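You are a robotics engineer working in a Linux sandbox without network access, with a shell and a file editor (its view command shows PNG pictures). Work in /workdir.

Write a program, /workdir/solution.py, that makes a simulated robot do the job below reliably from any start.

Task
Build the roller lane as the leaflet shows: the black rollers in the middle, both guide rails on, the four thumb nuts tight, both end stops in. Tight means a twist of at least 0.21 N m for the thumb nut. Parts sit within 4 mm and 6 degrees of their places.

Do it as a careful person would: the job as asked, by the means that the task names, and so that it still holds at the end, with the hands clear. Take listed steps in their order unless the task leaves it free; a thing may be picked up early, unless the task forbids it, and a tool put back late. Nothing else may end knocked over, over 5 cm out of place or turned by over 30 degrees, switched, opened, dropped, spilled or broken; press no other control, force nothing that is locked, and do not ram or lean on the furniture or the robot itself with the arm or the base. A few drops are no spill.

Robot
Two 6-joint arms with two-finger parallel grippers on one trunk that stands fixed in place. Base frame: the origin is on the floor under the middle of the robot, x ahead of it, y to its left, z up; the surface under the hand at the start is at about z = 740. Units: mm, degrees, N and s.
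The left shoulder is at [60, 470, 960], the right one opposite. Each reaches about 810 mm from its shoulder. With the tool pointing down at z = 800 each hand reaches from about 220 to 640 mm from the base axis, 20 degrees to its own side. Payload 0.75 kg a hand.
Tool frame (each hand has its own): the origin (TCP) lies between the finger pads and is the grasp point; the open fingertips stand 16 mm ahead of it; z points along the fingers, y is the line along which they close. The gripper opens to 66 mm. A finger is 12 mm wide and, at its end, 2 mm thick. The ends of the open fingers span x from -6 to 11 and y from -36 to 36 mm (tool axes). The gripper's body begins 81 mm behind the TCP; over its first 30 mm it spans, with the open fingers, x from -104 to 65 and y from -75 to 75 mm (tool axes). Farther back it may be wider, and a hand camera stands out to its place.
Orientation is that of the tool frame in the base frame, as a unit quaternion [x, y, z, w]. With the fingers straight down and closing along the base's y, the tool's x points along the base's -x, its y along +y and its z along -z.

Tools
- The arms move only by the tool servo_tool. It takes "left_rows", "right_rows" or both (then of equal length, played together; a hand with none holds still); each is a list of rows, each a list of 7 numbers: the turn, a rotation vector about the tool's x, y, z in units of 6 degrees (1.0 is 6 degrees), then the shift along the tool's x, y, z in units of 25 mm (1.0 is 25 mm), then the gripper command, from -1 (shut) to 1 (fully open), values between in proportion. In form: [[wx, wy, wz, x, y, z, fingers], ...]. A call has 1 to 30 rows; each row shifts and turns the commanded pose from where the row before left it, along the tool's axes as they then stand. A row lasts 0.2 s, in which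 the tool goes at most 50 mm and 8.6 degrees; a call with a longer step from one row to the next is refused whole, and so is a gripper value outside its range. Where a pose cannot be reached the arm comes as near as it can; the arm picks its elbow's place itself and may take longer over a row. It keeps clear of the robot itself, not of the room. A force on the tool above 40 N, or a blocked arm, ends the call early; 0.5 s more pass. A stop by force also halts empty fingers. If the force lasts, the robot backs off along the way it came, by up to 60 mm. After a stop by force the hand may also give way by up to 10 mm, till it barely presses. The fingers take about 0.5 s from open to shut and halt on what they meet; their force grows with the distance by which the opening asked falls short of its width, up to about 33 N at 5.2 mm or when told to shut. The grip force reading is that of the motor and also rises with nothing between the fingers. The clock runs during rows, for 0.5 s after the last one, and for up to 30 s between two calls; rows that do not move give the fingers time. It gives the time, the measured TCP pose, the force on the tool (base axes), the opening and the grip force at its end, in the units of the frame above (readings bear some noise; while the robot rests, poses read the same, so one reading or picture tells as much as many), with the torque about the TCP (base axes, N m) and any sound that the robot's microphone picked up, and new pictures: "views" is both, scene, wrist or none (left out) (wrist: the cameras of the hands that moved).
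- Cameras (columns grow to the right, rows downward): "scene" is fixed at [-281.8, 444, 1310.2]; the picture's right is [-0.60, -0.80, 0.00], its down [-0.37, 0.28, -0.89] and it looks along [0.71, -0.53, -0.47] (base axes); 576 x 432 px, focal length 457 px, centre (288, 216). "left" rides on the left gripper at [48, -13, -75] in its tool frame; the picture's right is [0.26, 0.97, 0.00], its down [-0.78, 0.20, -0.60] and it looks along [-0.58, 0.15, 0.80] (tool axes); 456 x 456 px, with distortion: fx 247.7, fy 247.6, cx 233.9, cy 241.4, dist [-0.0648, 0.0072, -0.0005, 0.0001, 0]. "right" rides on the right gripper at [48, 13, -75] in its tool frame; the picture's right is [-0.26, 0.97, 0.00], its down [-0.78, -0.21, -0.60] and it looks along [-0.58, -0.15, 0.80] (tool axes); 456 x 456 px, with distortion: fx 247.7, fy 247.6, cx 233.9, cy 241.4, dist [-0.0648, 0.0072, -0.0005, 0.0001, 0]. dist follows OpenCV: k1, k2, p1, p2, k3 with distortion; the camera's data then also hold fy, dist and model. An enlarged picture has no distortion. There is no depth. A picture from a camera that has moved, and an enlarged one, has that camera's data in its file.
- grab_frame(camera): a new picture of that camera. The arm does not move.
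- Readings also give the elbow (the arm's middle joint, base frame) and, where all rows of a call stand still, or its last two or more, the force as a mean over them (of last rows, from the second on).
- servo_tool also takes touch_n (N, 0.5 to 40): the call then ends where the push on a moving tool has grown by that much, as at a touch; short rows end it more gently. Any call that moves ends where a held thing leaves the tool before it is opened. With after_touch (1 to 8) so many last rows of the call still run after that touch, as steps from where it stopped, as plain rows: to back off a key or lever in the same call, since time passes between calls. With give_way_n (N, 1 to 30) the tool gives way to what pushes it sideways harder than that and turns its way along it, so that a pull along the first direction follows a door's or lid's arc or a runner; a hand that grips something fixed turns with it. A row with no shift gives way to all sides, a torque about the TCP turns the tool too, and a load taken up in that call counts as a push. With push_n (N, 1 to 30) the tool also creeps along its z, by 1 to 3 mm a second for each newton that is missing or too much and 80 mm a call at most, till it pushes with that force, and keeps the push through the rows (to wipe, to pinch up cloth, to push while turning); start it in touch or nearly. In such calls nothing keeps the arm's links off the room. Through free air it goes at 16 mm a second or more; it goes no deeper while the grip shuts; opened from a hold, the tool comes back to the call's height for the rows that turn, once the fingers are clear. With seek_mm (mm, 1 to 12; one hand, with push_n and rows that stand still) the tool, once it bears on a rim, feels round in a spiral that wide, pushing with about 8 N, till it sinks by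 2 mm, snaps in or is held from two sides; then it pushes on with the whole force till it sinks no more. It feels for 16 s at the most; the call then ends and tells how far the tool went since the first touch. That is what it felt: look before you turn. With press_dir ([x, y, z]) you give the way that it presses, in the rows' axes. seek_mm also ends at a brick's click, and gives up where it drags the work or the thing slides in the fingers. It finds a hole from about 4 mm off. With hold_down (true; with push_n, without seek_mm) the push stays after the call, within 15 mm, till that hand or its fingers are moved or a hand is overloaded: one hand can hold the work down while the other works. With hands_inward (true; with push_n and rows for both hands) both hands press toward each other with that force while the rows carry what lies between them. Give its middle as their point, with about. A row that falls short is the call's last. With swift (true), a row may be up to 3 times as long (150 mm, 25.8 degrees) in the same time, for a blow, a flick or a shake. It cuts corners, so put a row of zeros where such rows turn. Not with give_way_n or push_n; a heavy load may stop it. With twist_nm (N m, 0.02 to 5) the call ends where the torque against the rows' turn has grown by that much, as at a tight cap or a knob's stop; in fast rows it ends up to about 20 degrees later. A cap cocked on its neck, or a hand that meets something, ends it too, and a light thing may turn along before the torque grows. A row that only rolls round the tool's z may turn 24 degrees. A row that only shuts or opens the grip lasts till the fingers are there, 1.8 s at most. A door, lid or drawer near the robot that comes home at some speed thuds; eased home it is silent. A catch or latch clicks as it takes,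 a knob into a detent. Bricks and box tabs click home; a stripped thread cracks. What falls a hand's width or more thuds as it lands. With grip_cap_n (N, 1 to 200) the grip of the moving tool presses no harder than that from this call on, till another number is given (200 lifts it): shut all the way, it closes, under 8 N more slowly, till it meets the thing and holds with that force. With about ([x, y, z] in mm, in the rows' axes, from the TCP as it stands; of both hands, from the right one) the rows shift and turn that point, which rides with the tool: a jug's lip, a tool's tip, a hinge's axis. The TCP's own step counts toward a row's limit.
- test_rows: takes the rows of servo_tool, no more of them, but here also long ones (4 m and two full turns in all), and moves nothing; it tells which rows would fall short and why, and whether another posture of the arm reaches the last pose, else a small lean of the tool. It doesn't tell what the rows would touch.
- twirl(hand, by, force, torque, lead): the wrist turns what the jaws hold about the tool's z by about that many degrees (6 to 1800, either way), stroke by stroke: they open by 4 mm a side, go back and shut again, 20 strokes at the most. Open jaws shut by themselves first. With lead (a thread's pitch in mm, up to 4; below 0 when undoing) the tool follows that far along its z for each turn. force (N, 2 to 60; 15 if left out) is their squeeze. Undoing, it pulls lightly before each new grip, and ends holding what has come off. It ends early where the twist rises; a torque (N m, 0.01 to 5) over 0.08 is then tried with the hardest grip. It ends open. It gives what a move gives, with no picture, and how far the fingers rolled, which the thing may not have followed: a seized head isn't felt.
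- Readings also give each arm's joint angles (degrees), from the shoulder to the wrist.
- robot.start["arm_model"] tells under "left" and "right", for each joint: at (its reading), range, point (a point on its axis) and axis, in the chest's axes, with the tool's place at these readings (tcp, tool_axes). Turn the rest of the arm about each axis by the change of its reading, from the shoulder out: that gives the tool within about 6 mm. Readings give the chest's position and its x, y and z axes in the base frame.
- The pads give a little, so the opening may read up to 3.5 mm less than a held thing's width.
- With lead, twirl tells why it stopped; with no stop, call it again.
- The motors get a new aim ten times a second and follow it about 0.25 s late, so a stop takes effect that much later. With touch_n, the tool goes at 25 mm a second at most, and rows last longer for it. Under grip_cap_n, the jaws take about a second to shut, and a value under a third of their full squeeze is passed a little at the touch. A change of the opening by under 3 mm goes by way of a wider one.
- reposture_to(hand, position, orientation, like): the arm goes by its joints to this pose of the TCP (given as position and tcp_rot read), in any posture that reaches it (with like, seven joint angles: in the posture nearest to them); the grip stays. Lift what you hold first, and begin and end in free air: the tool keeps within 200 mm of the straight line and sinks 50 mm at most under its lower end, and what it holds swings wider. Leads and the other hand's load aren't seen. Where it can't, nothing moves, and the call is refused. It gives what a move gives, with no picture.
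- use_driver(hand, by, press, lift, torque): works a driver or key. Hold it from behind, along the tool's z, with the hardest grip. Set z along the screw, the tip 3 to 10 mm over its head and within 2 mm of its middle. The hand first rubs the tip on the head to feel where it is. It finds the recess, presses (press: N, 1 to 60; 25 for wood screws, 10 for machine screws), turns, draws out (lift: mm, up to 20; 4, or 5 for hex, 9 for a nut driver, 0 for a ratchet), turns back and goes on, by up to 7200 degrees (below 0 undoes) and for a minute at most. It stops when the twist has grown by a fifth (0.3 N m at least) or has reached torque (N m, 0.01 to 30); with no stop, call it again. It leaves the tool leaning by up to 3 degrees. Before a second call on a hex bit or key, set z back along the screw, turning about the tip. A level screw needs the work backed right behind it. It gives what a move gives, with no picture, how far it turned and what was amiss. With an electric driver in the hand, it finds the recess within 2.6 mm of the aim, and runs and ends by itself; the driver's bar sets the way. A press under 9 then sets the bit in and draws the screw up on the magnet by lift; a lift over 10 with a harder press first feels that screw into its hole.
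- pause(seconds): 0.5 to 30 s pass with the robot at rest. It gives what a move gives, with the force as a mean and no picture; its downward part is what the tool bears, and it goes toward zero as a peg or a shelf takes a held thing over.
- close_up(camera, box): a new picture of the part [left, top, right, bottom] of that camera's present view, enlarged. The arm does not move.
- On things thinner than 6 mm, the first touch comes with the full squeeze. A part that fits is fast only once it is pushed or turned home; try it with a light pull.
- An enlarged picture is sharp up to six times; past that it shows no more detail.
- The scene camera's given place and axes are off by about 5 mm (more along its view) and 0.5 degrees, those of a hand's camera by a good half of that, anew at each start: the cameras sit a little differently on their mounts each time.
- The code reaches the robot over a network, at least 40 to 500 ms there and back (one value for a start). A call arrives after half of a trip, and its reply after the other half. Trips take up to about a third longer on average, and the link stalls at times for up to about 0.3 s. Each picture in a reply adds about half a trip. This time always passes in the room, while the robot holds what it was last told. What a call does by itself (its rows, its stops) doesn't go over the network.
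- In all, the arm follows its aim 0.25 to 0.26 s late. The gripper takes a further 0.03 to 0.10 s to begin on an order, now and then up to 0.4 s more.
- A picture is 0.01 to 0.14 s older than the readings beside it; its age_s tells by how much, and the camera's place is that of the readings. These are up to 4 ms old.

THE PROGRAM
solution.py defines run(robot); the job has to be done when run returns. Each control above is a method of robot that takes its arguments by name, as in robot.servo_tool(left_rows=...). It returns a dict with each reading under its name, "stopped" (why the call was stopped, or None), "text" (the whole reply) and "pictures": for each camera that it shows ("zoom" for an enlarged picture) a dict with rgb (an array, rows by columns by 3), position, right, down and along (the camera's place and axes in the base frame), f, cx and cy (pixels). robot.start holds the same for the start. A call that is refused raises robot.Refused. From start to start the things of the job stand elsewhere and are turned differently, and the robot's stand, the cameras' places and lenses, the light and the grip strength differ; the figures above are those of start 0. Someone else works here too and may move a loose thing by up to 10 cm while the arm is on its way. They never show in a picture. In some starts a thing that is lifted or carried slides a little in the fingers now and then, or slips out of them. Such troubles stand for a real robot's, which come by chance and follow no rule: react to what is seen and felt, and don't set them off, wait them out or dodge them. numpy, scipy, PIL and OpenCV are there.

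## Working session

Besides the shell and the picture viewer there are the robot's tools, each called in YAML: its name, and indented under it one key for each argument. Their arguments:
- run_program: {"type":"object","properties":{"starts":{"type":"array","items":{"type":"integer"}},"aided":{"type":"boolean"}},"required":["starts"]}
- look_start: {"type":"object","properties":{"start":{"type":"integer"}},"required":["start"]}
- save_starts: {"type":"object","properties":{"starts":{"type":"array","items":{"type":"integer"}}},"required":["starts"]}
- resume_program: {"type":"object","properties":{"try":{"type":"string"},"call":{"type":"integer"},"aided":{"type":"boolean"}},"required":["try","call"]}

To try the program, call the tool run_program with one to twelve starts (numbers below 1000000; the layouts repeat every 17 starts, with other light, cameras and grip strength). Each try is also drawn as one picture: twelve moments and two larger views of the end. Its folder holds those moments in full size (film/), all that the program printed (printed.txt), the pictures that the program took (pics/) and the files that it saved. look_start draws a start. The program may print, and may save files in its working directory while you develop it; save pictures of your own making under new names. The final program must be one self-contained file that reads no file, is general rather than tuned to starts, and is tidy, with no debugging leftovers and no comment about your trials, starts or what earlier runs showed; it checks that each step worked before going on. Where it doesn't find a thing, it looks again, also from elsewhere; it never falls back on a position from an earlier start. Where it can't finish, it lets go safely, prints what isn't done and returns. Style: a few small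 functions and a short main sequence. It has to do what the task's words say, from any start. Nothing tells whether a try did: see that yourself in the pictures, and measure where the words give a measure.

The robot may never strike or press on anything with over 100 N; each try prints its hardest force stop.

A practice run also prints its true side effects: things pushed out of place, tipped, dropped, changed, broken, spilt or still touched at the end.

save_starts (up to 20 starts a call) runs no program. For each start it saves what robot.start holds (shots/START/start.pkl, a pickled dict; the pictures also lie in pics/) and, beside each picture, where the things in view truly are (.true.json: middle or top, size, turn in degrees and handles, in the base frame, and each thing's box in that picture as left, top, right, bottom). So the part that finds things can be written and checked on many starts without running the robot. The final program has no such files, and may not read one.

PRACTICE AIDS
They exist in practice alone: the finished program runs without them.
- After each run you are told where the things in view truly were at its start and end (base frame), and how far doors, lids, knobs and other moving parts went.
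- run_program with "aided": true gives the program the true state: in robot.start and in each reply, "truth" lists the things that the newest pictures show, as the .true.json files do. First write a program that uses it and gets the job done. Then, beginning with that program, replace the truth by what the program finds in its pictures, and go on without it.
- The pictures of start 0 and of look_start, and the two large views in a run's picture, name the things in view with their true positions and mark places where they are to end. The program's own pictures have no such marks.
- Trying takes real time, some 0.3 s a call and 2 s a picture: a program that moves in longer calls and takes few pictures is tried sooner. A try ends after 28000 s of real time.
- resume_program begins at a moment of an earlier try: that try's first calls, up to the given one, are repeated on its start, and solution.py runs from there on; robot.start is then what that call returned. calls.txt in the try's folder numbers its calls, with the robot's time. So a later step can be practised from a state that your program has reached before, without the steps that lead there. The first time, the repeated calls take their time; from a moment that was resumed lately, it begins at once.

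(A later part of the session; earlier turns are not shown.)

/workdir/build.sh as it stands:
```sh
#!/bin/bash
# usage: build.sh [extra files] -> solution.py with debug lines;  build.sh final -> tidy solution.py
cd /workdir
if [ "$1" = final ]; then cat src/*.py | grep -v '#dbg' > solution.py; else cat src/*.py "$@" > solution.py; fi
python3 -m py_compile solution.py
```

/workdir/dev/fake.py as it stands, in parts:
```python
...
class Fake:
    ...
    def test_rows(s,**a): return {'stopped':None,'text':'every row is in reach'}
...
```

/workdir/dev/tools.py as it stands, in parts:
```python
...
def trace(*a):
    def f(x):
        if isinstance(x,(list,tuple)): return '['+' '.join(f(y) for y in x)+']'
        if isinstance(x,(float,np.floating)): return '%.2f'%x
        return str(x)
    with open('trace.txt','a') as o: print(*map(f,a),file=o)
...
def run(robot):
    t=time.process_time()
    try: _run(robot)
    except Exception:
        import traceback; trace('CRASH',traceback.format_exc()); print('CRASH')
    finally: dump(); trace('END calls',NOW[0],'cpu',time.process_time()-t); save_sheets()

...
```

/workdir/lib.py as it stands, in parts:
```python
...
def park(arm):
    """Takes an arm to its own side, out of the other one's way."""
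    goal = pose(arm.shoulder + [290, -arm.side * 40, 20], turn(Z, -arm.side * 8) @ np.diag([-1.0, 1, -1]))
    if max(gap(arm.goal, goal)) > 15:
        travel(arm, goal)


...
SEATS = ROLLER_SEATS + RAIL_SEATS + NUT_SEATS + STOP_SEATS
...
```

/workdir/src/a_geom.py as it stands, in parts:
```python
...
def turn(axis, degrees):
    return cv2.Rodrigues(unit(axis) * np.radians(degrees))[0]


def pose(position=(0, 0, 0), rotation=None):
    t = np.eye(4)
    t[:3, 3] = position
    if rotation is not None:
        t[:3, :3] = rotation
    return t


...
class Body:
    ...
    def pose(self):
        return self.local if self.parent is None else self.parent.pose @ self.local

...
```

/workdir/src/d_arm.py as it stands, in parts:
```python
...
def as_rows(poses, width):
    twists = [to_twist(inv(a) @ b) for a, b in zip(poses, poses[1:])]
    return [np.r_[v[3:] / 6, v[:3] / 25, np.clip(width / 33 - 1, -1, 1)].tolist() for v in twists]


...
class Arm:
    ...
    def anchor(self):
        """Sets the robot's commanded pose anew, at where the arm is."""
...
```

```bash
cd /workdir; for s in 0 1 12 13; do tail -1 runs/021_start$s/trace.txt; ls -l --time-style=full-iso runs/021_start$s/ | awk '{print $7,$9}' | sort | sed -n '2p;$p'; done; grep -vE "^travel|down|know|candidate" runs/021_start0/trace.txt | cut -c1-220 | head -40
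```

```text
END calls 109 cpu 130.07
00:00:00.000000000 calls.txt
20:47:44.460112531 film
END calls 250 cpu 158.47
00:00:00.000000000 calls.txt
20:52:23.064122133 film
END calls 662 cpu 337.48
00:00:00.000000000 calls.txt
21:12:13.788163170 film
END calls 269 cpu 144.92
00:00:00.000000000 calls.txt
20:52:10.640121705 film
align 0.85 [2.59 3.62]
align 0.96 [3.89 2.13]
align 0.97 [5.41 0.38]
align 0.83 [1.39 0.13]
align 0.92 [1.58 0.37]
dark [-0.16 -0.21  0.88  0.98]
MOVE left steel [407.89 282.02 771.  ] -> hand [-171.99   52.88  165.  ] cost 1.83 grip -18.86 36.00 tilt 0.00 call 34
denied rail [ 266.26 -157.    741.2 ] 0.35 20
sight steel [-0.6   0.02  0.06 -0.03 -0.12 -0.02] [0.79 173] [err [-0.02 -0.6   0.06] true [-89. 335.  31.] -180.00 90]
TROUBLE things are not where they were call 39
MOVE left steel [407.86 281.42 771.06] -> hand [-171.99   52.88  165.  ] cost 1.83 grip -18.86 36.00 tilt 0.00 call 51
denied rail [ 266.37 -156.9   741.49] 0.37 19
sight steel [ 0.05 -0.02  0.07 -0.06  0.03 -0.01] [0.87 154] [err [-0.   -0.56  0.13] true [-89. 335.  31.] -180.00 90]
TROUBLE things are not where they were call 56
MOVE left steel [407.88 281.46 771.13] -> hand [-171.99   52.88  165.  ] cost 1.83 grip -18.86 36.00 tilt 0.00 call 68
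denied rail [ 266.19 -156.95  741.38] 0.36 22
sight steel [ 0.02 -0.01 -0.05 -0.03  0.02  0.02] [0.84 153] [err [ 0.01 -0.54  0.07] true [-89. 335.  31.] -180.00 90]
TROUBLE things are not where they were call 73
MOVE left steel [407.89 281.48 771.07] -> hand [-171.99   52.88  165.  ] cost 1.83 grip -18.86 36.00 tilt 0.00 call 85
denied rail [ 266.28 -156.91  741.47] 0.33 18
sight steel [-0.06 -0.1   0.09 -0.   -0.08 -0.08] [0.80 165] [err [ 0.11 -0.6   0.16] true [-89. 335.  31.] -180.00 90]
TROUBLE things are not where they were call 90
MOVE left steel [407.99 281.42 771.16] -> hand [-171.99   52.88  165.  ] cost 1.83 grip -18.86 36.00 tilt 0.00 call 102
denied rail [ 266.32 -156.89  741.6 ] 0.30 20
sight steel [-0.04  0.1  -0.08 -0.01  0.05  0.07] [0.83 153] [err [ 0.01 -0.64  0.09] true [-89. 335.  31.] -180.00 90]
TROUBLE things are not where they were call 107
END calls 109 cpu 130.07
```

```bash
cd /workdir; grep -vE "^travel|   down|know|candidate|stroke|^align|^sight" runs/021_start12/trace.txt | cut -c1-200 | sed -n '30,200p'
```

```text
gripped black [ 0.62 -0.06  0.39 -0.25 -0.24 -0.05] 49.00
locate black [-2.32 -0.17  0.17 -0.62 -0.22  0.07] [[0.86 155] [0.71 140] [0.93 59]]
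in hand [err [-0.23 -0.65  0.49] true [-6. 40. 86.] 161.00 89]
locate black [ 0.42 -0.48 -0.14 -0.84  0.02 -0.19] [[1.00 134] [0.70 96] [1.00 1]]
PLACED black roller 3 0.88 -1.12 0.19 [err [1.42 0.02 0.36] true [-1. 37. 54.] 90.00 90]
MOVE left steel [354.22 321.89 771.  ] -> steel roller 4 [  0.  112.5  54.5] cost 0.00 grip 2.50 0.00 tilt 0.00 call 190
gripped steel [ 0.26 -0.56  1.29 -0.73 -0.07  0.01] 48.70
locate steel [-1.61 -0.16  0.12  0.06 -0.17  0.01] [[0.95 210] [0.79 217] [0.77 62]]
in hand [err [ 0.16 -0.07 -0.34] true [ -5. 115.  88.] -133.00 89]
locate steel [ 0.23  0.22 -0.14  1.08 -0.14  0.22] [[0.80 208] [0.86 188] [0.69 16]]
PLACED steel roller 4 0.62 -0.91 0.27 [err [ 0.23 -0.28  0.36] true [  0. 113.  54.] -90.00 90]
MOVE right rail [295.77  25.2  740.05] -> far guide rail [90.  0. 60.] cost 0.98 grip -32.83 30.00 tilt 0.00 call 228
gripped rail [-0.86  0.27  0.34 -0.56 -0.1  -0.14] 5.30
locate rail [-0.5   0.18  2.33 -1.34 -0.7   0.06] [[1.00 91] [0.40 83] [0.53 139]]
  hunted [-0.98  0.    1.8  -0.91 -0.67 -0.11] [[0.98 90] [0.35 83] [0.54 140]]
  hunted [-20.51   0.75   2.57  -2.05  -1.6    1.18] [[1.00 74] [0.70 100] [0.53 144]]
  hunted [-30.09  -1.8    0.49  -3.15  -0.51  -0.3 ] [[0.49 89] [0.65 72] [0.71 137]]
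in hand [err [-1.66  9.75  1.9 ] true [ 89. -34. 105.] -91.00 1]
TROUBLE the rail has slid in the fingers call 249
MOVE left rail [530.37 -40.97 853.05] -> far guide rail [90.  0. 60.] cost 1.52 grip -60.76 48.00 tilt 0.00 call 250
locate rail [-6.35 -0.57  0.13  0.77  0.86 -1.06] [[0.76 85] [0.68 144] [1.00 87]]
locate rail [-2.9   0.03 -0.32  0.32  0.67 -0.22] [[0.72 96] [0.75 126] [0.99 80]]
gripped rail [ 0.35  0.66 -0.18  0.3  -0.09 -0.22] 5.40
locate rail [ 0.97  0.47 -1.6  -0.85  0.37 -0.01] [[0.84 104] [0.77 111] [0.84 134]]
in hand [err [ 0.03 -0.69  0.56] true [ 89.   4. 102.] -90.00 1]
locate rail [-0.61  0.25 -0.37 -0.06  0.09  0.29] [[0.75 114] [0.92 96] [0.96 99]]
PLACED far guide rail 1.19 -1.14 0.11 [err [ 0.27 -0.41 -0.37] true [90.  1. 78.] -90.00 0]
MOVE left rail [234.35  -8.44 740.1 ] -> near guide rail [-90.   0.  60.] cost 0.00 grip 2.50 0.00 tilt 0.00 call 298
gripped rail [ 0.19  0.07  0.14 -0.17 -0.18  0.15] 5.80
locate rail [-0.67 -0.06  0.78 -0.61 -0.15 -0.03] [[0.89 84] [0.82 141] [0.86 143]]
in hand [err [-0.39  0.27  0.63] true [-90.   5. 107.] -90.00 1]
locate rail [ 0.61  0.79  0.1  -0.1  -0.07  0.08] [[0.80 118] [0.74 150] [0.95 159]]
PLACED near guide rail 1.16 -0.72 0.12 [err [-0.18  0.41  0.1 ] true [-89.  -1.  78.] -90.00 0]
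MOVE right nut [ 279.07 -214.76  739.3 ] -> far right thumb nut [  90. -150.   64.] cost 0.08 grip 2.50 0.00 tilt 0.00 call 351
gripped nut [-0.51 -0.04  1.81  0.41 -0.31 -0.48] 26.50
locate nut [-0.76 -0.07  1.06  0.56 -1.24 -0.34] [[0.83 88] [0.00 0] [1.00 7]]
in hand [err [-0.25 -0.57 -0.64] true [  90. -152.   96.] -47.00 2]
locate nut [-0.09  0.27 -1.11 -0.11 -0.33 -0.09] [[0.84 114] [0.58 38] [0.43 67]]
  hunted [-0.59  0.77 -1.1   2.17  1.88 -0.41] [[0.83 115] [0.59 41] [0.40 67]]
  hunted [ 1.13  2.   -1.56  9.55 -5.76 -2.65] [[0.64 116] [0.32 38] [0.24 66]]
  hunted [  2.37   0.26  -2.48   0.98 -11.98  -5.27] [[0.74 115] [0.26 38] [0.17 63]]
PLACED far right thumb nut 0.22 -2.13 0.48 [err [ 0.07 -0.25 -0.23] true [  90. -150.   81.] -47.00 0]
WRENCH right 180 130 0.00 call 388
locate nut [-0.08 -0.05  0.08 -0.03 -0.04 -0.  ] [[0.78 103] [0.71 72]]
HEIGHT 7.45 [err [ 0.17 -0.23 -0.15] true [  90. -150.   81.] -47.00 0]
locate nut [-0.15 -0.07 -1.08  0.03 -0.03 -0.  ] [[0.82 116] [0.34 29]]
HEIGHT 4.56 [err [-0.16 -0.07 -1.04] true [  90. -150.   79.] 175.00 0]
locate nut [-0.16 -0.03  0.07 -0.01 -0.03 -0.  ] [[0.80 114] [0.27 33]]
  hunted [-0.18 -0.02 -0.17  0.42 -0.37  0.15] [[0.80 114] [0.18 34]]
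  hunted [-1.22 -0.55 -0.9  -1.3   2.02  0.04] [[0.79 117] [0.11 36]]
  hunted [-0.51 -0.05 -0.58  1.01  0.05  0.16] [[0.73 116] [0.26 34]]
HEIGHT 2.42 [err [-0.28 -0.04 -1.18] true [  90. -150.   77.] 28.00 0]
locate nut [-0.17 -0.11  0.27  0.03 -0.04 -0.  ] [[0.71 112] [0.35 34]]
  hunted [-0.09 -0.13  0.38  0.06 -0.19  0.04] [[0.68 113] [0.31 32]]
  hunted [-1.38  0.38 -1.13  0.88  0.41  0.2 ] [[0.58 116] [0.03 35]]
  hunted [-1.74  0.14 -1.32  0.06  1.35 -0.23] [[0.53 115] [0.03 36]]
HEIGHT 1.00 [err [-0.12 -0.14 -1.6 ] true [  90. -150.   76.] -123.00 0]
locate nut [-0.11 -0.14 -0.89  0.06 -0.   -0.  ] [[0.73 116] [0.61 80]]
  hunted [-0.13 -0.09 -0.87  0.03  0.31  0.19] [[0.71 115] [0.62 79]]
  hunted [-0.2  -0.2  -0.86 -0.16  0.86 -0.3 ] [[0.72 118] [0.64 81]]
  hunted [-0.18  0.93 -0.75  2.81 -0.92 -0.13] [[0.52 120] [0.61 82]]
HEIGHT 0.11 [err [-0.16 -0.16 -0.49] true [  90. -150.   74.] -4.00 0]
MOVE right nut [ 443.22 -218.44  740.02] -> near right thumb nut [ -90. -150.   64.] cost 0.09 grip 2.50 0.00 tilt 0.00 call 473
gripped nut [-0.24  0.61  1.47  0.65 -0.42 -0.15] 26.20
locate nut [ 0.69  0.01 -0.41  0.7  -0.32  0.  ] [[0.94 89] [0.00 3] [0.70 23]]
in hand [err [-0.31 -0.14 -0.88] true [ -94. -146.  102.] 164.00 0]
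locate nut [-0.18  0.09 -0.92  0.47 -0.36 -0.02] [[0.92 99] [0.84 25] [0.55 56]]
PLACED near right thumb nut 0.21 -1.92 0.60 [err [-0.24  0.02 -0.02] true [ -90. -150.   81.] 164.00 0]
WRENCH right 45 130 0.00 call 509
locate nut [ 0.14 -0.24  0.06  0.02  0.08 -0.  ] [[0.81 114] [0.74 72]]
HEIGHT 7.64 [err [-0.09 -0.22  0.04] true [ -90. -150.   81.] 164.00 0]
locate nut [ 0.14 -0.11 -0.79 -0.    0.05  0.  ] [[0.88 127] [0.20 20]]
HEIGHT 5.04 [err [ 0.15 -0.11 -0.56] true [ -90. -150.   79.] 4.00 0]
locate nut [ 0.1  -0.09  0.15 -0.01  0.05 -0.  ] [[0.87 123] [0.14 21]]
HEIGHT 3.39 [err [ 0.11 -0.09 -0.21] true [ -90. -150.   77.] -153.00 0]
locate nut [ 0.21 -0.08 -0.14 -0.02  0.04  0.  ] [[0.92 124] [0.04 23]]
HEIGHT 1.44 [err [ 0.22 -0.08 -1.16] true [ -90. -150.   76.] 50.00 0]
locate nut [ 0.1  -0.15  0.27  0.    0.07  0.  ] [[0.82 119] [0.09 23]]
  hunted [ 0.13 -0.16  0.37 -0.3  -0.27 -0.08] [[0.82 121] [0.15 26]]
  hunted [-0.19  0.42  0.1  -0.61 -0.14  0.59] [[0.53 117] [0.05 22]]
  hunted [-0.06  0.45 -0.11 -0.34  0.01  0.16] [[0.59 116] [0.04 25]]
HEIGHT 0.91 [err [ 0.08 -0.11 -0.69] true [ -90. -150.   75.] 151.00 0]
locate nut [ 0.01 -0.1  -1.23  0.05  0.01  0.  ] [[0.72 116] [0.61 28]]
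HEIGHT -0.32 [err [ 0.01 -0.11  0.08] true [ -90. -150.   73.] 136.00 0]
MOVE right nut [ 343.73 -448.82  739.34] -> table [-210.  -50.    0.] cost 2.65 grip 2.50 0.00 tilt 0.00 call 600
gripped nut [ 0.03  0.34 -0.83  0.22  0.92  0.07] 26.30
locate nut [-0.75 -0.37  2.31  0.23 -0.12  0.02] [[0.76 93] [0.00 0] [0.89 37]]
in hand [err [ 0.38 -0.48  0.55] true [-205.  -54.   31.] -43.00 2]
locate nut [ 0.58  0.47  0.48 -0.18 -0.79 -0.01] [[0.82 102] [0.00 0] [0.81 124]]
PLACED table 0.75 -0.52 0.81 [err [ 0.5  -0.55  0.88] true [-211.  -49.    9.] -43.00 0]
MOVE left nut [232.75 -62.53 740.48] -> far left thumb nut [ 90. 150.  64.] cost 0.02 grip 2.50 0.00 tilt 0.00 call 630
   REACH 637 servo_tool [left hand out of reach, approached as far as the arm can: row 3 (row 3: the arm would meet the robot's body; short by 8.0 mm and 0.0 degrees)]
TROUBLE the left hand was stopped call 638
MOVE left nut [232.02 -62.04 740.07] -> far left thumb nut [ 90. 150.  64.] cost 0.02 grip 2.50 0.00 tilt 0.00 call 638
   REACH 642 servo_tool [left hand out of reach, approached as far as the arm can: row 3 (row 3: the arm would meet the robot's body; short by 6.0 mm and 0.0 degrees)]
TROUBLE the left hand was stopped call 643
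MOVE left nut [232.15 -62.11 739.74] -> far left thumb nut [ 90. 150.  64.] cost 0.05 grip 2.50 0.00 tilt 0.00 call 643
   REACH 647 servo_tool [left hand out of reach, approached as far as the arm can: row 3 (row 3: the arm would meet the robot's body; short by 6.0 mm and 0.0 degrees)]
TROUBLE the left hand was stopped call 648
MOVE left nut [232.24 -62.01 739.57] -> far left thumb nut [ 90. 150.  64.] cost 0.10 grip 2.50 0.00 tilt 0.00 call 648
   REACH 652 servo_tool [left hand out of reach, approached as far as the arm can: row 3 (row 3: the arm would meet the robot's body; short by 5.0 mm and 0.0 degrees)]
TROUBLE the left hand was stopped call 653
MOVE left nut [232.15 -62.27 739.49] -> far left thumb nut [ 90. 150.  64.] cost 0.12 grip 2.50 0.00 tilt 0.00 call 653
   REACH 657 servo_tool [left hand out of reach, approached as far as the arm can: row 3 (row 3: the arm would meet the robot's body; short by 7.0 mm and 0.0 degrees)]
TROUBLE the left hand was stopped call 658
END calls 662 cpu 337.48
```

```bash
cd /workdir; grep -A8 "MOVE right rail" runs/021_start12/trace.txt | cut -c1-180; grep -E "know rail" runs/021_start12/trace.txt | cut -c1-180; grep -E "stroke|HEIGHT" runs/021_start12/trace.txt | cut -c1-90 | awk '{printf "%s%s", $0, (NR%2?"  |":"\n")}' | sed 's/stroke //g; s/  */ /g'
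```

```text
MOVE right rail [295.77  25.2  740.05] -> far guide rail [90.  0. 60.] cost 0.98 grip -32.83 30.00 tilt 0.00 call 228
travel left 19 0.00 [-0.08  1.13  0.02  0.22 -0.12 -0.28]
travel right 13 0.00 [ 0.08  0.99  0.02  0.13 -0.01 -0.18]
sight rail [-0.17 -0.02 -0.24  0.1  -0.36 -0.1 ] [1.00 124] [err [-0.36 -0.44 -0.19] true [-147.   39.   18.] -90.00 0]
sight rail [-0.01 -4.08 -0.32 -0.03  0.03 -0.01] [0.91 118] [err [-0.43 29.55 -0.49] true [-151.    9.   18.] -90.00 0]
gripped rail [-0.86  0.27  0.34 -0.56 -0.1  -0.14] 5.30
travel right 18 0.00 [ 0.06  0.15  1.93 -0.47 -1.21  0.03]
travel left 22 0.00 [ 0.06  0.65  0.92 -0.12 -0.3  -0.28]
locate rail [-0.5   0.18  2.33 -1.34 -0.7   0.06] [[1.00 91] [0.40 83] [0.53 139]]
   know rail [-147.37   38.89   -0.08] [ -0.31   0.28 -89.8 ] [err [-0.25 -0.1  -0.09] true [-147.   39.   18.] -90.00 0]
   know rail [-208.8     6.13    1.11] [ -0.38   1.25 -85.89] [err [0.54 0.96 1.1 ] true [-209.    5.   18.] -86.00 0]
HEIGHT 7.45 [err [ 0.17 -0.23 -0.15] true [ 90. -150. 81.] -47.00 0] | h 7.5 len 130 op 26.2 twist 0.07 lag -0.6 [ 0.68 0.71 -1.26]
 h 7.0 len 130 op 26.1 twist 0.04 lag -0.6 [ 0.78 1.04 -1.69] | h 6.5 len 130 op 26.3 twist 0.02 lag -0.4 [ 0.79 0.61 -0.98]
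 h 6.1 len 130 op 27.2 twist 0.05 lag -0.1 [ 0.87 0.7 -0. ] |HEIGHT 4.56 [err [-0.16 -0.07 -1.04] true [ 90. -150. 79.] 175.00 0]
 h 4.6 len 130 op 26.7 twist 0.05 lag -0.5 [ 0.58 0.65 -1.28] | h 4.1 len 130 op 26.1 twist 0.07 lag -0.8 [ 0.52 0.56 -0.49]
 h 3.7 len 130 op 26.2 twist 0.04 lag -0.5 [ 0.48 0.73 -0.9 ] | h 3.2 len 130 op 26.5 twist 0.06 lag -0.7 [0.4 0.48 0.23]
HEIGHT 2.42 [err [-0.28 -0.04 -1.18] true [ 90. -150. 77.] 28.00 0] | h 2.4 len 130 op 26.9 twist 0.05 lag -0.4 [ 0.88 0.99 -2.9 ]
 h 2.0 len 130 op 26.4 twist 0.09 lag -0.6 [ 0.39 0.86 -1.05] | h 1.5 len 130 op 26.1 twist 0.05 lag -0.8 [0.6 0.31 0.37]
 h 1.1 len 130 op 26.4 twist 0.02 lag -0.4 [ 0.22 0.18 -0.67] |HEIGHT 1.00 [err [-0.12 -0.14 -1.6 ] true [ 90. -150. 76.] -123.00 0]
 h 1.0 len 30 op 26.2 twist 0.06 lag -0.6 [ 0.49 -0.54 0.13] | h 0.9 len 30 op 26.0 twist 0.02 lag -0.4 [ 0.45 -1.14 1.16]
 h 0.8 len 30 op 26.1 twist 0.07 lag -0.4 [ 0.33 -0.03 0.63] | h 0.7 len 30 op 26.2 twist 0.02 lag -0.6 [ 0.53 -1.48 0.17]
 h 0.6 len 30 op 26.3 twist 0.05 lag -0.6 [ 0.41 -0.54 0.22] | h 0.5 len 30 op 26.5 twist 0.09 lag -0.6 [ 0.1 1.46 -0.68]
 h 0.4 len 30 op 26.6 twist 0.08 lag -0.9 [ 0.58 -1.47 0.42] | h 0.3 len 30 op 26.1 twist 0.10 lag -0.6 [ 0.39 0.54 -0.58]
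 h 0.2 len 30 op 26.3 twist 0.07 lag -0.7 [ 0.57 -0.88 0.1 ] | h 0.1 len 30 op 26.2 twist 0.07 lag -0.4 [ 0.32 -0.53 -0.2 ]
 h 0.0 len 30 op 26.2 twist 0.08 lag -1.0 [ 0.55 -0.57 -0.06] | h 0.0 len 30 op 26.4 twist 0.08 lag -0.8 [ 0.29 0.52 -0.63]
 h 0.0 len 30 op 26.3 twist 0.07 lag -0.6 [ 0.36 1.26 -0.08] | h 0.0 len 30 op 26.3 twist 0.07 lag -0.6 [ 0.35 0.14 -0.18]
 h 0.0 len 30 op 26.4 twist 0.04 lag -0.5 [ 0.37 -0.7 -0.15] | h 0.0 len 30 op 26.3 twist 0.10 lag -0.7 [ 0.47 -1.08 0.54]
 h 0.0 len 30 op 26.1 twist 0.04 lag -0.5 [ 0.19 0.11 -0.54] | h 0.0 len 30 op 26.2 twist 0.06 lag -0.6 [ 0.04 0.93 -0.68]
 h 0.0 len 30 op 26.2 twist 0.01 lag -0.4 [ 0.17 0.04 -0.78] | h 0.0 len 30 op 26.2 twist 0.06 lag -0.3 [ 0.17 0.2 -0.25]
HEIGHT 0.11 [err [-0.16 -0.16 -0.49] true [ 90. -150. 74.] -4.00 0] |HEIGHT 7.64 [err [-0.09 -0.22 0.04] true [ -90. -150. 81.] 164.00 0]
 h 7.6 len 130 op 26.9 twist 0.04 lag -0.6 [-0.29 0. 1.32] | h 7.2 len 130 op 26.2 twist 0.05 lag -0.1 [-0.29 0.89 2.28]
 h 6.7 len 130 op 26.5 twist 0.06 lag -0.3 [0.02 0.24 1. ] | h 6.3 len 130 op 26.8 twist 0.03 lag -0.3 [-0.37 0.76 0.96]
HEIGHT 5.04 [err [ 0.15 -0.11 -0.56] true [ -90. -150. 79.] 4.00 0] | h 5.0 len 130 op 26.3 twist 0.08 lag -0.3 [-0.34 2. -0.06]
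 h 4.6 len 130 op 26.2 twist 0.11 lag -0.6 [-0.49 1.17 1.08] | h 4.1 len 130 op 26.9 twist 0.04 lag -0.3 [-0.48 1.43 0.72]
 h 3.7 len 130 op 26.6 twist 0.05 lag -0.5 [-0.48 1.62 1.07] |HEIGHT 3.39 [err [ 0.11 -0.09 -0.21] true [ -90. -150. 77.] -153.00 0]
 h 3.4 len 130 op 26.3 twist 0.10 lag -0.7 [-0.27 1.19 1.09] | h 2.9 len 130 op 27.0 twist 0.12 lag -0.8 [-0.46 1.67 0.62]
 h 2.5 len 130 op 26.8 twist 0.02 lag -0.6 [-0.58 1.09 0.37] | h 2.0 len 130 op 26.2 twist 0.05 lag -0.2 [-0.62 2.25 0.6 ]
HEIGHT 1.44 [err [ 0.22 -0.08 -1.16] true [ -90. -150. 76.] 50.00 0] | h 1.4 len 130 op 26.7 twist 0.06 lag -0.5 [-0.38 1.35 0.74]
 h 1.0 len 130 op 26.9 twist 0.06 lag -0.4 [-0.28 1.23 0.67] |HEIGHT 0.91 [err [ 0.08 -0.11 -0.69] true [ -90. -150. 75.] 151.00 0]
 h 0.9 len 30 op 26.6 twist 0.00 lag -0.2 [ 0.06 -0.06 0.67] | h 0.8 len 30 op 26.5 twist 0.02 lag -0.9 [ 0.06 -0.46 0.05]
 h 0.7 len 30 op 26.2 twist 0.06 lag -0.2 [ 0.07 -0.2 -0.15] | h 0.6 len 30 op 26.1 twist 0.08 lag -0.7 [ 0.68 -0.41 0.13]
 h 0.5 len 30 op 26.4 twist 0.04 lag -0.2 [-0.71 0.15 -0.06] | h 0.4 len 30 op 26.6 twist 0.07 lag -0.7 [ 0.15 -0.24 0.92]
 h 0.3 len 30 op 26.1 twist 0.08 lag -0.3 [-0.65 -0. 0.72] | h 0.2 len 30 op 26.3 twist 0.09 lag -0.5 [ 0.25 -0.45 0.71]
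 h 0.1 len 30 op 26.4 twist 0.08 lag -0.5 [-0.76 0.28 -0.09] | h 0.0 len 30 op 26.2 twist 0.04 lag -0.6 [ 0.26 -0.28 0.42]
 h 0.0 len 30 op 26.1 twist 0.05 lag -0.5 [-0.68 0.51 -1.08] | h 0.0 len 30 op 26.0 twist 0.17 lag -1.3 [ 1.01 -0.64 0.93]
 h 0.0 len 30 op 26.6 twist 0.42 lag -1.8 [-0.51 0.36 0.72] | h 0.0 len 30 op 26.6 twist 0.46 lag -2.2 [-1.52 0.82 1.52]
 h 0.0 len 30 op 26.6 twist 0.47 lag -2.0 [-1.71 0.8 1.93] | h 0.0 len 30 op 26.2 twist 0.50 lag -2.6 [-3.26 1.84 0.91]
 h 0.0 len 30 op 26.6 twist 0.47 lag -2.2 [-1.58 0.72 1.93] | h 0.0 len 30 op 26.4 twist 0.51 lag -2.3 [-1.95 1.32 1.02]
 h 0.0 len 30 op 26.3 twist 0.48 lag -2.0 [-3.24 1.91 0.92] | h 0.0 len 30 op 26.4 twist 0.49 lag -2.4 [-3.02 1.45 1.82]
HEIGHT -0.32 [err [ 0.01 -0.11 0.08] true [ -90. -150. 73.] 136.00 0] |
```

```bash
cd /workdir; cat > /tmp/prof.py <<'E'
import sys,cProfile,pstats,os; sys.path.insert(0,'/workdir/dev'); import fake
os.makedirs('/tmp/fake/p',exist_ok=True); os.chdir('/tmp/fake/p')
S=fake.S; S.SEATS[:]=S.SEATS[:1]+S.SEATS[4:5]+S.SEATS[8:9]
f=fake.Fake(0); cProfile.run('S.run(f)','/tmp/prof.out'); pstats.Stats('/tmp/prof.out').sort_stats('cumtime').print_stats(32)
E
python3 /tmp/prof.py | cut -c1-130 | tail -40
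```

```text
         16595621 function calls (16158441 primitive calls) in 83.667 seconds

   Ordered by: cumulative time
   List reduced from 385 to 32 due to restriction <32>

   ncalls  tottime  percall  cumtime  percall filename:lineno(function)
        1    0.000    0.000   83.668   83.668 {built-in method builtins.exec}
        1    0.000    0.000   83.668   83.668 <string>:1(<module>)
        1    0.000    0.000   83.668   83.668 /workdir/solution.py:1840(run)
        1    0.000    0.000   83.651   83.651 /workdir/solution.py:1764(run)
        1    0.000    0.000   83.022   83.022 /workdir/solution.py:1753(build)
        7    0.000    0.000   81.053   11.579 /workdir/solution.py:1709(insist)
        3    0.000    0.000   70.625   23.542 /workdir/solution.py:1737(fill)
        5    0.001    0.000   43.469    8.694 /workdir/solution.py:1421(plan)
      154    0.029    0.000   42.916    0.279 /workdir/solution.py:1394(choose)
     1514    0.416    0.000   42.392    0.028 /workdir/solution.py:1378(easiest)
     2331    0.729    0.000   37.141    0.016 /workdir/solution.py:872(clearance)
       18    0.002    0.000   31.852    1.770 /workdir/solution.py:1412(cheapest)
    22753    0.717    0.000   31.484    0.001 /workdir/solution.py:861(strain)
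     2415    5.954    0.002   27.246    0.011 /workdir/solution.py:180(distances)
        5    0.000    0.000   27.156    5.431 /workdir/solution.py:1585(carry_out)
       30    0.035    0.001   26.694    0.890 /workdir/solution.py:1023(travel)
    12828    1.633    0.000   25.119    0.002 /workdir/solution.py:720(features)
    10820    0.262    0.000   22.698    0.002 /workdir/solution.py:744(read)
     4830    3.659    0.001   19.685    0.004 /workdir/solution.py:176(extent)
     1018    0.026    0.000   19.554    0.019 /workdir/solution.py:1026(<lambda>)
        5    0.008    0.002   17.311    3.462 /workdir/solution.py:1551(place)
    42561    2.691    0.000   16.776    0.000 /workdir/solution.py:197(links)
   314918    2.298    0.000   16.303    0.000 /workdir/solution.py:21(turn)
     9660   16.025    0.002   16.025    0.002 {method 'reduceat' of 'numpy.ufunc' objects}
19208/18098    0.033    0.000   13.873    0.001 {built-in method builtins.min}
     1665    0.036    0.000   13.790    0.008 /workdir/solution.py:1388(<genexpr>)
    27638    3.335    0.000   10.221    0.000 /workdir/solution.py:209(joints)
        5    0.001    0.000    9.840    1.968 /workdir/solution.py:1474(take)
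   329222    3.333    0.000    9.751    0.000 /workdir/solution.py:16(unit)
        1    0.001    0.001    8.835    8.835 /workdir/solution.py:1662(tighten)
     2637    0.377    0.000    8.635    0.003 /workdir/solution.py:345(limb_solids)
```

```bash
cd /workdir; cat > dev/x_body.py <<'E'
import re
def build(cell):
    L,R=cell.left,cell.right
    D=np.diag([-1.,1,-1]); out=[]
    for a in cell.arms: a.anchor(); park(a)
    for z in (752,850,950,1100):
        for y in (-120,0,120,250,470):
            for yaw,lean in ((0,0),(-90,0),(90,0),(-60,35)):
                P=[pose([330-10*k,y,z],turn(Z,yaw)@turn(Y,-lean)@D) for k in range(29)]
                t=cell.robot.test_rows(left_rows=as_rows([L.command]+P,66))['text']
                m=re.search(r'\(row (\d+): (.*?); short by ([\d.]+) mm',t)
                out.append((z,y,yaw,lean,(330-10*(int(m[1])-1),m[2],float(m[3])) if m else None))
                trace(out[-1])
def withdraw(cell): pass
E
./build.sh dev/tools.py dev/x_body.py; (for i in $(seq 12); do sleep 8; ps -eo pcpu,rss,args --sort=-pcpu | head -4 | cut -c1-150; echo; done > /tmp/ps.txt 2>&1 &) ; nproc; free -g | head -2
```

```text
2
               total        used        free      shared  buff/cache   available
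Mem:               3           0           3           0           0           3
```

run_program:
  starts: [0]
  aided: true

```text
start 0: the program ran to its end; ended at 19 s after 86 calls; force stops 0; side effects: none; picture: runs/022_start0/film.png
truly, at the start (base frame, mm): short steel roller middle [328.0, 285.0, 771.0], turned -180.0 degrees; short rubber roller middle [484.0, 285.0, 771.0], turned -180.0 degrees; short rubber roller middle [562.0, 285.0, 771.0], turned -180.0 degrees; short steel roller middle [406.0, 285.0, 771.0], turned -180.0 degrees; guide rail middle [264.0, -154.0, 758.0], turned -90.0 degrees; guide rail middle [347.0, -10.0, 758.0], turned -93.0 degrees; end stop middle [502.0, -390.0, 786.0], turned 0.0 degrees; end stop middle [558.0, -390.0, 786.0], turned 0.0 degrees; thumb nut middle [350.0, -248.0, 749.0], turned 61.0 degrees; thumb nut middle [345.0, -313.0, 755.0], turned -93.0 degrees; thumb nut middle [347.0, -362.0, 755.0], turned -176.0 degrees; thumb nut middle [289.0, -458.0, 749.0], turned -155.0 degrees
truly, at the end (base frame, mm): short steel roller middle [328.0, 285.0, 771.0], turned -180.0 degrees; short rubber roller middle [484.0, 285.0, 771.0], turned -180.0 degrees; short rubber roller middle [562.0, 285.0, 771.0], turned -180.0 degrees; short steel roller middle [406.0, 285.0, 771.0], turned -180.0 degrees; guide rail middle [264.0, -154.0, 758.0], turned -90.0 degrees; guide rail middle [347.0, -10.0, 758.0], turned -93.0 degrees; end stop middle [502.0, -390.0, 786.0], turned 0.0 degrees; end stop middle [558.0, -390.0, 786.0], turned 0.0 degrees; thumb nut middle [350.0, -248.0, 749.0], turned 61.0 degrees; thumb nut middle [345.0, -313.0, 755.0], turned -93.0 degrees; thumb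 nut middle [347.0, -362.0, 755.0], turned -176.0 degrees; thumb nut middle [289.0, -458.0, 749.0], turned -155.0 degrees
Not done: steel roller 1, black roller 2, black roller 3, steel roller 4, far guide rail, near guide rail, far right thumb nut, near right thumb nut, far left thumb nut, near left thumb nut, left end stop, right end stop
```

```bash
cd /workdir; head -30 /tmp/ps.txt; cat runs/022_start0/trace.txt | sed "s/the arm would meet the robot's //" | awk '{printf "%-46s%s", substr($0,1,45), (NR%4==2?"\n":"")}'
```

```text
%CPU   RSS COMMAND
 0.5     0 [kdamond.0]
 0.3 13960 /process_api --firecracker-init --addr 0.0.0.0:2024 --max-ws-buffer-size 32768 --block-local-connections --log-vsock-port 5002 --control-vs

%CPU   RSS COMMAND
 0.5     0 [kdamond.0]
 0.3 13520 /process_api --firecracker-init --addr 0.0.0.0:2024 --max-ws-buffer-size 32768 --block-local-connections --log-vsock-port 5002 --control-vs

%CPU   RSS COMMAND
 0.5     0 [kdamond.0]
 0.3 13520 /process_api --firecracker-init --addr 0.0.0.0:2024 --max-ws-buffer-size 32768 --block-local-connections --log-vsock-port 5002 --control-vs

%CPU   RSS COMMAND
 100  2768 head -4
 0.5     0 [kdamond.0]

%CPU   RSS COMMAND

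%CPU   RSS COMMAND

travel left 15 0.00 [ 0.1   0.82  0.06  0.06  travel right 14 0.00 [-0.17  1.3  -0.45  0.08 
[752 -120 0 0 [330 joint 2 at its end (1 is a [752 -120 -90 0 [330 joint 2 at its end (1 is [752 -120 90 0 [330 joint 2 at its end (1 is  [752 -120 -60 35 [270 body 7.00]]             
[752 0 0 0 [230 body 12.00]]                  [752 0 -90 0 [240 body 13.00]]                [752 0 90 0 [250 body 4.00]]                  [752 0 -60 35 [270 body 7.00]]                
[752 120 0 0 [230 body 12.00]]                [752 120 -90 0 [240 body 13.00]]              [752 120 90 0 [250 body 4.00]]                [752 120 -60 35 [270 body 8.00]]              
[752 250 0 0 [230 body 12.00]]                [752 250 -90 0 [240 body 13.00]]              [752 250 90 0 [250 body 4.00]]                [752 250 -60 35 [270 body 8.00]]              
[752 470 0 0 [230 body 12.00]]                [752 470 -90 0 [240 body 13.00]]              [752 470 90 0 [250 body 4.00]]                [752 470 -60 35 [270 body 8.00]]              
[850 -120 0 0 [330 the arm is stretched 58.00 [850 -120 -90 0 [330 the arm is stretched 58. [850 -120 90 0 [330 the arm is stretched 58.0 [850 -120 -60 35 [200 body 9.00]]             
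[850 0 0 0 [180 body 8.00]]                   [850 0 -90 0 [210 body 4.00]]                 [850 0 90 0 [200 body 13.00]]                 [850 0 -60 35 [200 body 9.00]]                
[850 120 0 0 [180 body 7.00]]                 [850 120 -90 0 [210 body 4.00]]               [850 120 90 0 [200 body 13.00]]               [850 120 -60 35 [200 body 11.00]]             
[850 250 0 0 [180 body 8.00]]                 [850 250 -90 0 [210 body 4.00]]               [850 250 90 0 [200 body 13.00]]               [850 250 -60 35 [200 body 11.00]]             
[850 470 0 0 [180 body 9.00]]                 [850 470 -90 0 [220 body 4.00]]               [850 470 90 0 [220 body 3.00]]                [850 470 -60 35 [240 body 6.00]]              
[950 -120 0 0 [330 the arm is stretched 83.00 [950 -120 -90 0 [330 the arm is stretched 83. [950 -120 90 0 [330 the arm is stretched 83.0 [950 -120 -60 35 None]                        
[950 0 0 0 None]                              [950 0 -90 0 None]                            [950 0 90 0 [80 joint 6 at its end (1 is at t [950 0 -60 35 None]                           
[950 120 0 0 None]                            [950 120 -90 0 None]                          [950 120 90 0 [70 joint 6 at its end (1 is at [950 120 -60 35 None]                         
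[950 250 0 0 None]                            [950 250 -90 0 None]                          [950 250 90 0 [70 joint 6 at its end (1 is at [950 250 -60 35 None]                         
[950 470 0 0 [120 body 10.00]]                [950 470 -90 0 [150 body 9.00]]               [950 470 90 0 [150 body 11.00]]               [950 470 -60 35 [170 body 5.00]]              
[1100 -120 0 0 [330 the arm is stretched 151. [1100 -120 -90 0 [330 the arm is stretched 15 [1100 -120 90 0 [330 the arm is stretched 151 [1100 -120 -60 35 [330 the arm is stretched 1 
[1100 0 0 0 [330 the arm is stretched 42.00]] [1100 0 -90 0 [330 the arm is stretched 40.00 [1100 0 90 0 [330 the arm is stretched 40.00] [1100 0 -60 35 None]                          
[1100 120 0 0 None]                           [1100 120 -90 0 None]                         [1100 120 90 0 [80 joint 6 at its end (1 is a [1100 120 -60 35 None]                        
[1100 250 0 0 None]                           [1100 250 -90 0 None]                         [1100 250 90 0 [70 joint 6 at its end (1 is a [1100 250 -60 35 None]                        
[1100 470 0 0 None]                           [1100 470 -90 0 None]                         [1100 470 90 0 None]                          [1100 470 -60 35 [130 joint 5 at its end (1 i 
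END calls 6 cpu 1.67                          
```

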